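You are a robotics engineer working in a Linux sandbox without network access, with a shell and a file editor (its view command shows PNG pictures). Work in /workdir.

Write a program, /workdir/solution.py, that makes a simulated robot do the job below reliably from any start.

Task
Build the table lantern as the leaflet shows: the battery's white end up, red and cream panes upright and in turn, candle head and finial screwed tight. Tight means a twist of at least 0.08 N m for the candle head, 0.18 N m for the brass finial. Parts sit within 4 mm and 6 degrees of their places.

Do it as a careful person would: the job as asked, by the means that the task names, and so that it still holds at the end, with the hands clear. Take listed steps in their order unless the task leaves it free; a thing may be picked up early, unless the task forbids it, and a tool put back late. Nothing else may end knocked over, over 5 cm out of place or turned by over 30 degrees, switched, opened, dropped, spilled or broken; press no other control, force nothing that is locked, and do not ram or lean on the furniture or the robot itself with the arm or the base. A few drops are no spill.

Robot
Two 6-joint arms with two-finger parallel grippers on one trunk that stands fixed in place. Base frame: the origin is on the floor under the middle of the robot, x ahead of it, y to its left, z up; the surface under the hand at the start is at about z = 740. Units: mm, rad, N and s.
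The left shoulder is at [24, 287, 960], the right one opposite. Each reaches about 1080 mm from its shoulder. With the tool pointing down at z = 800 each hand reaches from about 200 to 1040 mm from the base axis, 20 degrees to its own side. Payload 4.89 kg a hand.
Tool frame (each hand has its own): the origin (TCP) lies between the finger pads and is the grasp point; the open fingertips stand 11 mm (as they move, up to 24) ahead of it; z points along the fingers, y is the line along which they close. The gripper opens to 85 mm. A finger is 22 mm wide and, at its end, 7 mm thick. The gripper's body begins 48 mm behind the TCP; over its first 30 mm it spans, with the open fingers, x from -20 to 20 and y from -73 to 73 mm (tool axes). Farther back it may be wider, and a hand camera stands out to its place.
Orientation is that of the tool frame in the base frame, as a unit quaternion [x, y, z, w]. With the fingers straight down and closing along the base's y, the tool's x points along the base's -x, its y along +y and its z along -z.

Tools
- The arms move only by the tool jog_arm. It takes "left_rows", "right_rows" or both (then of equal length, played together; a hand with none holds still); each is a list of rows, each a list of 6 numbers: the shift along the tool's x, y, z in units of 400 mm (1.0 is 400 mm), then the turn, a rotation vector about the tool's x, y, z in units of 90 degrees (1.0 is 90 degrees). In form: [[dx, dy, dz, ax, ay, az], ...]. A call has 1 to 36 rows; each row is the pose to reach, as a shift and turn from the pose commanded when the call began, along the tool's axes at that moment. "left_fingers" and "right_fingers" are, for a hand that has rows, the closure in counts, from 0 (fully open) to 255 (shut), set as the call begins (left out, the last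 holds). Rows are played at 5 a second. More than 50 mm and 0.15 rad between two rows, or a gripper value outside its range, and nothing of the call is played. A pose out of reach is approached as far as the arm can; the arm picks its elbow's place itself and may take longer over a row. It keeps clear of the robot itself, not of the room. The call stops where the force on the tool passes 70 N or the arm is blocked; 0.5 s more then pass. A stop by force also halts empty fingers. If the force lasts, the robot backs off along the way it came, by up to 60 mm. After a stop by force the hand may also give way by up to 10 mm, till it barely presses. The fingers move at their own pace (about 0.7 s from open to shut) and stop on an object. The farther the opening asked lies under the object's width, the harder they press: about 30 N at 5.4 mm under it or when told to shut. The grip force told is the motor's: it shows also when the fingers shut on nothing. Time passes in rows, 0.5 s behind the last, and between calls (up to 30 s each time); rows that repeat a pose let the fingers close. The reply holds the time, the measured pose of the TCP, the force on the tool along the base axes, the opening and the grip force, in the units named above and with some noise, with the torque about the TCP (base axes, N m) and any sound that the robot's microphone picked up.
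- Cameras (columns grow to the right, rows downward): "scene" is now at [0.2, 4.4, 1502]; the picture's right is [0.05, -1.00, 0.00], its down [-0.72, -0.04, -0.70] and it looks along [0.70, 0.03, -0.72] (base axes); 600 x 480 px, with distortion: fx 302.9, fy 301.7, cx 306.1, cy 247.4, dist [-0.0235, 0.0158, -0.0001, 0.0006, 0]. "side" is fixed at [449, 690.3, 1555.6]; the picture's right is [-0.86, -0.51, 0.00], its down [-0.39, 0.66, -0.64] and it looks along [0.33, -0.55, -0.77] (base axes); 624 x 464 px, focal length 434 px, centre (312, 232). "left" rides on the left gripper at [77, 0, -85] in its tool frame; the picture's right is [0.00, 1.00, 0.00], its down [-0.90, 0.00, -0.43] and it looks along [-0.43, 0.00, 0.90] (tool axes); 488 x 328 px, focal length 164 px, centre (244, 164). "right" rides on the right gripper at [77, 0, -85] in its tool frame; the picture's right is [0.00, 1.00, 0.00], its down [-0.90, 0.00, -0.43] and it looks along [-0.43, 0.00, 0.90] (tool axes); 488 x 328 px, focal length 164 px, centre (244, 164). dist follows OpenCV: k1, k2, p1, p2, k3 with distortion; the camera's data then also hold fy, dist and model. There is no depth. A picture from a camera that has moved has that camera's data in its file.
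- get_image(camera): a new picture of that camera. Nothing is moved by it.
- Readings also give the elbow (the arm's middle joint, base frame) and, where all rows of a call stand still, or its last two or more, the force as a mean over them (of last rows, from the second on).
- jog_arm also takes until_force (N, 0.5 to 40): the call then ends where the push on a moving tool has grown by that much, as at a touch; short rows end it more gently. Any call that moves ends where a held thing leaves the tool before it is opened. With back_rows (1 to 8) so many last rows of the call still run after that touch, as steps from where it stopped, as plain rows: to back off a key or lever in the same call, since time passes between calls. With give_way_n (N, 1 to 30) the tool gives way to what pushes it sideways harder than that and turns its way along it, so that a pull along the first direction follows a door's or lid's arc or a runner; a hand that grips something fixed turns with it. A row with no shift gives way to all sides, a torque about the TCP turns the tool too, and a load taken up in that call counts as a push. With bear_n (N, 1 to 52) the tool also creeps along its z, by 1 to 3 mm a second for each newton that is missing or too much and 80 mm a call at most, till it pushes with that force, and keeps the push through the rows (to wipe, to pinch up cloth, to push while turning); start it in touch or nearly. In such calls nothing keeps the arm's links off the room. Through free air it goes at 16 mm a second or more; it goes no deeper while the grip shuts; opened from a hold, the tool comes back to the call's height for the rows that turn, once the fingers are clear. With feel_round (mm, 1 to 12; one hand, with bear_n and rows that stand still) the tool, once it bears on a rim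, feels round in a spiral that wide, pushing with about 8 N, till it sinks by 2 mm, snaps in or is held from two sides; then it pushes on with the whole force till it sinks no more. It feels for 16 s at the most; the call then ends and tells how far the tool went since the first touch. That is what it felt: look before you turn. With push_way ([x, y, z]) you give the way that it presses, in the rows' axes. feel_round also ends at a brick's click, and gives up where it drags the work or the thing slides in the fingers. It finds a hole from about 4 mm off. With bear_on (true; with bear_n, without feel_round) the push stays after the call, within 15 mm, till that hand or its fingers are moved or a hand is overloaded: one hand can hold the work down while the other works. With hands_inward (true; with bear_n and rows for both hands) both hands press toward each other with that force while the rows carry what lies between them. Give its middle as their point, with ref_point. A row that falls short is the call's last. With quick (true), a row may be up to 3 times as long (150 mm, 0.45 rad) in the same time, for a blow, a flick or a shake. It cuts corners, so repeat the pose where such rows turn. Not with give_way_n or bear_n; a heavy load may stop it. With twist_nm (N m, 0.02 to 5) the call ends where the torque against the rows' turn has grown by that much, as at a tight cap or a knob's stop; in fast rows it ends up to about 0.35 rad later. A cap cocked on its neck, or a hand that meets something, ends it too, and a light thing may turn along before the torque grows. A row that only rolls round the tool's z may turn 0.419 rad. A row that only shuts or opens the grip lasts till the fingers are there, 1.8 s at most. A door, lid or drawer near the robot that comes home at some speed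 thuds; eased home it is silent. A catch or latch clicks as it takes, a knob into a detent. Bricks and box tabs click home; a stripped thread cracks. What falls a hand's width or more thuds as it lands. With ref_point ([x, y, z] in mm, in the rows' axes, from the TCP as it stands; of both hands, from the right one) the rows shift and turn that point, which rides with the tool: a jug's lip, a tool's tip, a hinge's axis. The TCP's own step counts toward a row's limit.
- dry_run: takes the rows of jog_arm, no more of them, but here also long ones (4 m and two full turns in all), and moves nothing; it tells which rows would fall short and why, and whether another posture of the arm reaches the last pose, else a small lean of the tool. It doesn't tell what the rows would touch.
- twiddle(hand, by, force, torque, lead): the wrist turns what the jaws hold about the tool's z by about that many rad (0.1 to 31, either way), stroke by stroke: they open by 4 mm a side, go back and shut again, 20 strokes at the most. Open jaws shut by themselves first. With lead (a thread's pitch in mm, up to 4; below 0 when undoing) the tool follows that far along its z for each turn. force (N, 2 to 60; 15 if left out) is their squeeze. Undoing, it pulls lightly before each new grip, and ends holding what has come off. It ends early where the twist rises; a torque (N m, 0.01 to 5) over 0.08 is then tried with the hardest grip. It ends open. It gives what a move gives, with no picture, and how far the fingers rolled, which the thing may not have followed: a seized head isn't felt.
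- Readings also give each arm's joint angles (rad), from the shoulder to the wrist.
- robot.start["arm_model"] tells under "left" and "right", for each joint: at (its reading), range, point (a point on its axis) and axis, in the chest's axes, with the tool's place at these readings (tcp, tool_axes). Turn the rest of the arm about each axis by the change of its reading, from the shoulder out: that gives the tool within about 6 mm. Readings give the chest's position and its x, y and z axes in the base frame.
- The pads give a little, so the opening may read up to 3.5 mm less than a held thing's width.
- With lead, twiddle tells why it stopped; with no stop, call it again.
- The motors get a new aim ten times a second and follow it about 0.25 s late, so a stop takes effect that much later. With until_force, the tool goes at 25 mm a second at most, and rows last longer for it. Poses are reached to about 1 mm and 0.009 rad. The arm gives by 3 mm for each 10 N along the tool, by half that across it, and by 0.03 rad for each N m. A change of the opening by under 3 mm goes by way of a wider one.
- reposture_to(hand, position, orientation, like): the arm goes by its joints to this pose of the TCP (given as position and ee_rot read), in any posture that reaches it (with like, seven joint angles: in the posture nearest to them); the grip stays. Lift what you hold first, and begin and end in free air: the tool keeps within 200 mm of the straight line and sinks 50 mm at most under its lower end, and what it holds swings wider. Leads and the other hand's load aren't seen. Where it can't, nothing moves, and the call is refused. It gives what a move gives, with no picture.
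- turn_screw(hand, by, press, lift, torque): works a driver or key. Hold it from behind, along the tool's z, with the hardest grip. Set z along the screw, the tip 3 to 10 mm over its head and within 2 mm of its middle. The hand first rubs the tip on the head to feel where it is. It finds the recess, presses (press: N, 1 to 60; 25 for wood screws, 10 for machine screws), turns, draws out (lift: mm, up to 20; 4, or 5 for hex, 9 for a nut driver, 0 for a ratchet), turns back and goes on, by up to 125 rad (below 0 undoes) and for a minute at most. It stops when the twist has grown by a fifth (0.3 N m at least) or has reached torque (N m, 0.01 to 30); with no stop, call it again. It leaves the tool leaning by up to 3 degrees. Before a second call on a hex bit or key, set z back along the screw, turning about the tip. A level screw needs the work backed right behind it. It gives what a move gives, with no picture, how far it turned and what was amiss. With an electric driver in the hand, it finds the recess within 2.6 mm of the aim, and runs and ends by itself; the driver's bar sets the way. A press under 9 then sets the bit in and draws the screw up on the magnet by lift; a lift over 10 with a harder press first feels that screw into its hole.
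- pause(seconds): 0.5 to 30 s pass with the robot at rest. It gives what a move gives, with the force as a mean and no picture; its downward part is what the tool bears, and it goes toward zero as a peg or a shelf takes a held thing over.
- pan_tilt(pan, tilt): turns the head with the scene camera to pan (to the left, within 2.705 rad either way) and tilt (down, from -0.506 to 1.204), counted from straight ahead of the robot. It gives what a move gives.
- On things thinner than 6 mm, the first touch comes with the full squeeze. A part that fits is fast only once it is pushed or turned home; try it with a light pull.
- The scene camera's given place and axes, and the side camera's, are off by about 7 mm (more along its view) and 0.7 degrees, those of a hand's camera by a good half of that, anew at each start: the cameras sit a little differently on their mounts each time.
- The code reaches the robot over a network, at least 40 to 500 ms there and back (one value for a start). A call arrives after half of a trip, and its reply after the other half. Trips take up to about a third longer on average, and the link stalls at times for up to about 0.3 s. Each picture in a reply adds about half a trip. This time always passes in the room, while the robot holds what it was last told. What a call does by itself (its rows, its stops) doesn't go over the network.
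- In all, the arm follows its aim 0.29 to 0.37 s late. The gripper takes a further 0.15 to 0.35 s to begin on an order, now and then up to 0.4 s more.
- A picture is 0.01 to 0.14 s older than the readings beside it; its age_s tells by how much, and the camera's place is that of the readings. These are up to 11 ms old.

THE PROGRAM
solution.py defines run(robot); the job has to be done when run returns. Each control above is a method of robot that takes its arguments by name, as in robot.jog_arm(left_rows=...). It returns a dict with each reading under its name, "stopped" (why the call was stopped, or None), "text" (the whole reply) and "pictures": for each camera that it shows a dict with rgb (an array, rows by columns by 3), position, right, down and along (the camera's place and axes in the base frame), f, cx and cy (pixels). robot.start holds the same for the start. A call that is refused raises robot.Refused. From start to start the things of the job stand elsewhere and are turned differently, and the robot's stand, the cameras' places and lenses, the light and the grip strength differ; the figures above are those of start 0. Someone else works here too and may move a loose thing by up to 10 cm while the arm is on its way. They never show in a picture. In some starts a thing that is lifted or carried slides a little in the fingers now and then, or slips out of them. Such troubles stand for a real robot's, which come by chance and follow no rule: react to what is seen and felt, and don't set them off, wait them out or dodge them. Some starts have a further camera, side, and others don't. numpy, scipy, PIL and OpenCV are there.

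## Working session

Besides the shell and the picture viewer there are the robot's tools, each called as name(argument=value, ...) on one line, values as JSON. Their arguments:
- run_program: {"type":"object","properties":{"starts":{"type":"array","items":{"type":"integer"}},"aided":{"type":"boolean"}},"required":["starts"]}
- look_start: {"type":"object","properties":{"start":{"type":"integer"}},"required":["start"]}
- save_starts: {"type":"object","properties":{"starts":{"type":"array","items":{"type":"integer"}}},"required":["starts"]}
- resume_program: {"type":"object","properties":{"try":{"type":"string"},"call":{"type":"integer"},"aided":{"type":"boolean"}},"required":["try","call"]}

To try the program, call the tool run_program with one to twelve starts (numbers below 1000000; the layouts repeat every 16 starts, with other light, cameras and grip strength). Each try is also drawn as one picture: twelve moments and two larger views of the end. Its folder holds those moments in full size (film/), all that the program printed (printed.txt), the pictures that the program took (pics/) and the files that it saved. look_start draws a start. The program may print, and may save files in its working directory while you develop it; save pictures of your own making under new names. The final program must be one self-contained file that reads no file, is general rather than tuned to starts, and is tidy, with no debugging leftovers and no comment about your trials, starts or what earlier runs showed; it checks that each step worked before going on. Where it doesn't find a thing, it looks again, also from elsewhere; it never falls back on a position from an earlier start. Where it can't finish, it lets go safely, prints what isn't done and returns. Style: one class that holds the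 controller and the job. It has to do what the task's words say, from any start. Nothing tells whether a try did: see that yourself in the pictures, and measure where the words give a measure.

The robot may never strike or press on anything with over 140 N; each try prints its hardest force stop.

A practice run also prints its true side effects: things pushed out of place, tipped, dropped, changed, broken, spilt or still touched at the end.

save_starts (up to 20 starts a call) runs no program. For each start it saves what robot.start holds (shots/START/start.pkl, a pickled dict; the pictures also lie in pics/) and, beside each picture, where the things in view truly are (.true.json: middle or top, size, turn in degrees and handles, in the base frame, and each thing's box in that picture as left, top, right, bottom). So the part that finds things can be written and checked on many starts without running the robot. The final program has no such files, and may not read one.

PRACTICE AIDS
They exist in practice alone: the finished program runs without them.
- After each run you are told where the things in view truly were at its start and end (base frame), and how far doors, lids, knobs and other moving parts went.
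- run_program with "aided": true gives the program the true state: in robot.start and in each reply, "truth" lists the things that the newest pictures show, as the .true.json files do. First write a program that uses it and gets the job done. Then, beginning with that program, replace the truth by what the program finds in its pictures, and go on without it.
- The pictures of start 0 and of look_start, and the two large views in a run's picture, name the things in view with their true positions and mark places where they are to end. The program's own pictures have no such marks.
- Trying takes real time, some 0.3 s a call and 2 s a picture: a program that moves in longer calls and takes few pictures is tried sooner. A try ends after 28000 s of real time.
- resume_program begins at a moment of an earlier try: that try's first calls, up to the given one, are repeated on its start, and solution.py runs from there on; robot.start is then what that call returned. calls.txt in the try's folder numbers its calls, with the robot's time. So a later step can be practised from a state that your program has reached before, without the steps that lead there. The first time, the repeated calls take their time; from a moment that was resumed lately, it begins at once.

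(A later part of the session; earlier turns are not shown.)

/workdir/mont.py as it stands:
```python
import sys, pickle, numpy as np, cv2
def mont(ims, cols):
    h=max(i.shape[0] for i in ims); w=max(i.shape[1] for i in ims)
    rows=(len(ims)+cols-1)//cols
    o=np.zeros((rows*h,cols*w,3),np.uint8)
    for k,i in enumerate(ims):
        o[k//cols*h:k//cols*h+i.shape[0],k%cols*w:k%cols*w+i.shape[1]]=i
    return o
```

View /workdir/v/a.png

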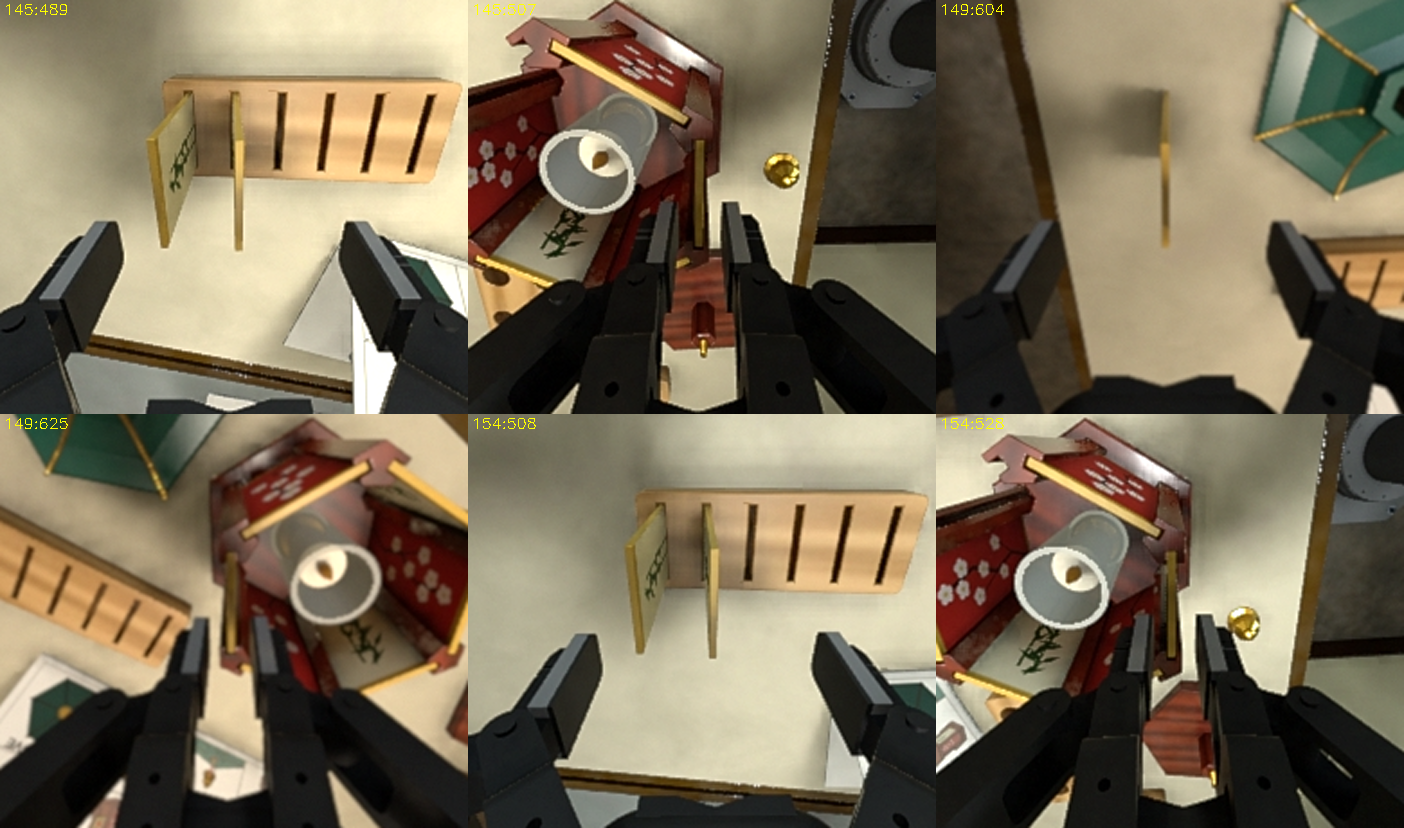

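```bash
cd /workdir && cat t50.py; d=$(ls -d */*041*149* *041*/*149* */041*/*149* 2>/dev/null | head -1); echo "dir: $d"; ls $d; cat $d/printed.txt | tail -40; sed -n '555,626p' $d/calls.txt | cut -c1-220; ls $d/pics | grep png | tail -70 | tr '\n' ' '
```

```text
import glob,cv2,sys,numpy as np
from mont import mont
ims=[]
for a in sys.argv[2:]:
    r,c=a.split(':'); f=glob.glob(f'runs/*_start{r}/pics/{c}_*.png')[-1]
    im=(cv2.imread(f)*1.35).clip(0,255).astype(np.uint8)[70:300,114:374]; im=cv2.resize(im,None,fx=1.8,fy=1.8,interpolation=cv2.INTER_CUBIC); cv2.putText(im,a,(3,14),0,.5,(0,255,255),1); ims.append(im)
cv2.imwrite('v/a.png',mont(ims,int(sys.argv[1])))
dir: runs/041_start149
calls.txt
film
film.png
pics
printed.txt
solution.py
the pane slipped out of the fingers; looking again
The lantern is built.
555 1192.6 s jog_arm
556 1196.2 s jog_arm
557 1197.1 s jog_arm
558 1198.8 s jog_arm
559 1201.0 s jog_arm
560 1201.0 s get_image
561 1203.0 s jog_arm
562 1209.1 s jog_arm
563 1213.8 s jog_arm
564 1213.8 s get_image
565 1217.0 s jog_arm
566 1218.0 s jog_arm
567 1220.5 s jog_arm
568 1225.2 s jog_arm
569 1228.4 s jog_arm
570 1228.5 s get_image
571 1230.3 s jog_arm
572 1232.7 s jog_arm
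573 1232.7 s get_image
574 1238.0 s jog_arm
575 1239.9 s jog_arm
576 1244.3 s jog_arm
577 1246.3 s jog_arm
578 1246.3 s get_image
579 1248.3 s jog_arm
580 1248.4 s get_image
581 1250.2 s jog_arm
582 1251.1 s jog_arm
583 1255.5 s jog_arm
584 1256.4 s jog_arm
585 1257.4 s jog_arm
586 1258.3 s jog_arm
587 1260.0 s jog_arm
588 1261.8 s jog_arm
589 1261.8 s get_image
590 1264.5 s jog_arm
591 1272.6 s jog_arm
592 1273.8 s jog_arm
593 1278.4 s jog_arm
594 1278.4 s get_image
595 1280.3 s jog_arm
596 1280.3 s get_image
597 1282.3 s jog_arm
598 1282.3 s get_image
599 1285.4 s jog_arm
600 1286.3 s jog_arm
601 1287.3 s jog_arm
602 1289.9 s jog_arm
603 1290.0 s get_image
604 1292.0 s jog_arm
605 1294.6 s jog_arm
606 1294.6 s get_image
607 1299.7 s jog_arm
608 1300.6 s jog_arm
609 1305.4 s jog_arm
610 1306.8 s jog_arm
611 1308.7 s jog_arm
612 1308.8 s get_image
613 1310.8 s jog_arm
614 1310.8 s get_image
615 1312.6 s jog_arm
616 1313.5 s jog_arm
617 1316.1 s jog_arm
618 1317.0 s jog_arm
619 1318.0 s jog_arm
620 1320.2 s jog_arm
621 1321.9 s jog_arm
622 1322.0 s get_image
623 1327.0 s jog_arm
624 1328.3 s jog_arm
625 1328.4 s get_image
626 1330.3 s jog_arm
440_left.png 443_left.png 446_left.png 448_left.png 456_left.png 459_left.png 467_left.png 470_left.png 473_left.png 475_left.png 483_left.png 485_left.png 492_left.png 495_left.png 498_left.png 500_left.png 507_left.png 510_left.png 517_left.png 520_left.png 525_right.png 527_right.png 534_right.png 537_right.png 547_right.png 550_right.png 553_right.png 555_right.png 562_right.png 565_right.png 569_right.png 573_right.png 581_right.png 588_right.png 590_right.png 592_right.png 595_right.png 597_right.png 599_right.png 601_right.png 604_right.png 612_right.png 616_right.png 622_right.png 625_right.png 630_left.png 632_left.png 642_left.png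 647_left.png 649_left.png 651_left.png 656_left.png 659_left.png 665_right.png 667_right.png 676_right.png 679_right.png 681_right.png 683_right.png 688_right.png 691_right.png 696_left.png 698_left.png 706_left.png 709_left.png 713_left.png 721_left.png 725_left.png 727_left.png 729_left.png 
```

```bash
cd /workdir && python3 - <<'E'
import cv2,glob,numpy as np
from mont import mont
ims=[]
for c in [547,550,553,555,562,565,569,573,581,588,590,592,595,597,599,601,604,612,625,630]:
    f=glob.glob(f'runs/041_start149/pics/{c}_*.png')[-1]
    im=(cv2.imread(f)*1.3).clip(0,255).astype(np.uint8); cv2.putText(im,str(c),(3,16),0,.6,(0,255,255),2); ims.append(im)
cv2.imwrite('v/a.png',mont(ims,4))
E
```

```text
(no output)
```

View /workdir/v/a.png

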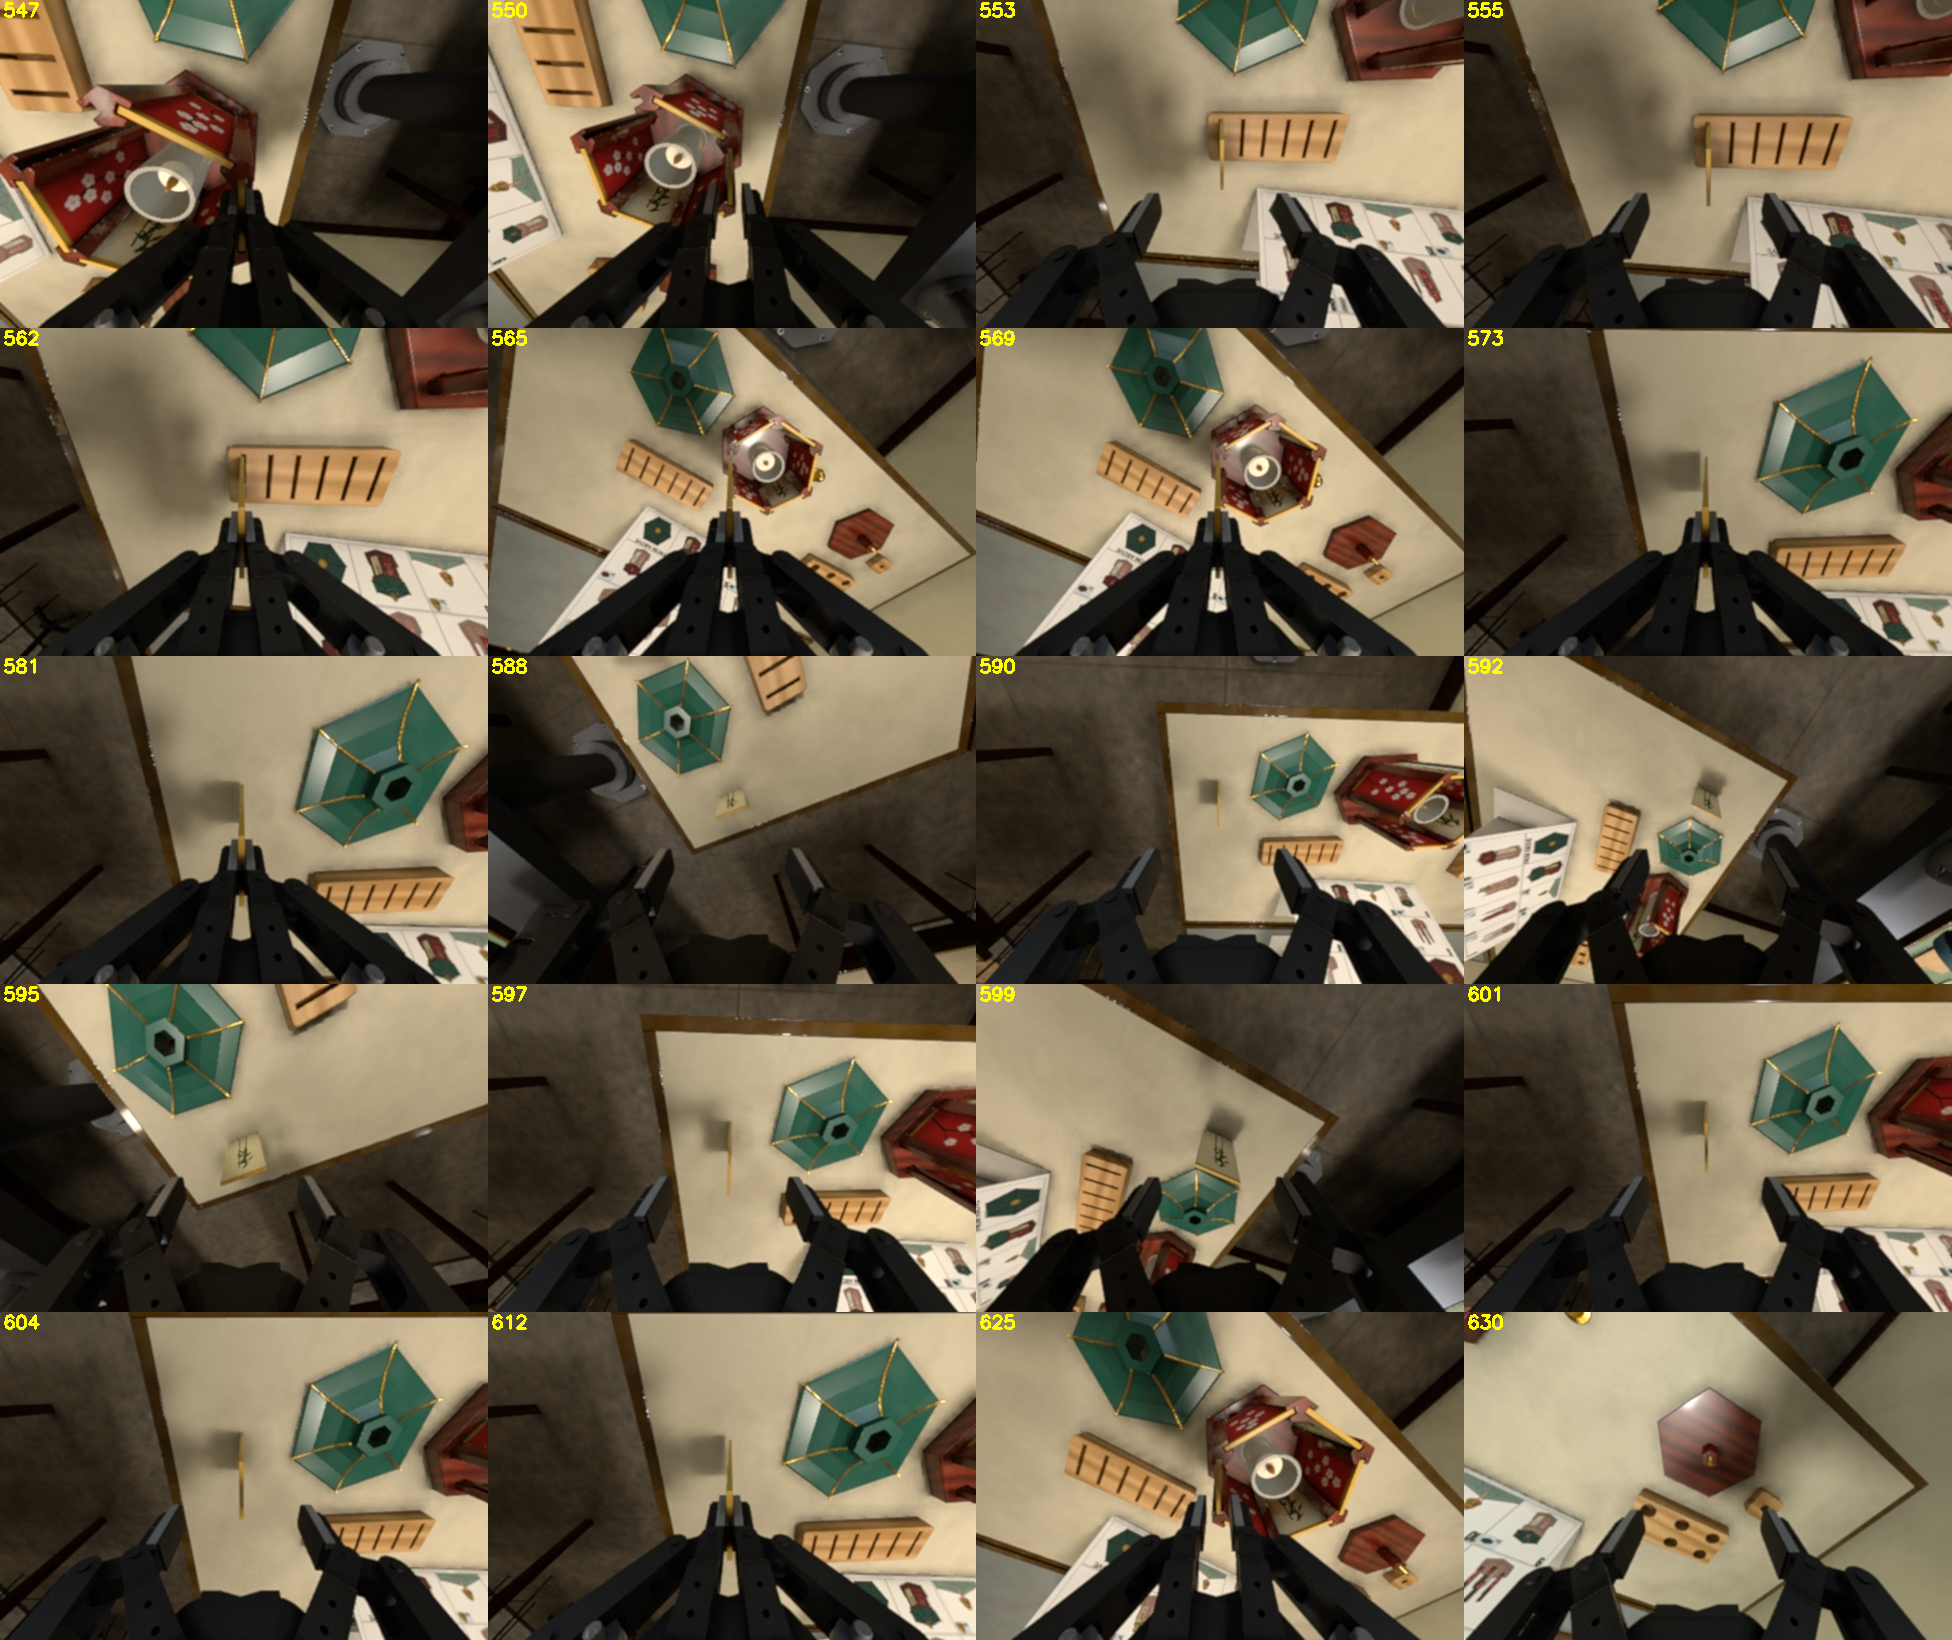

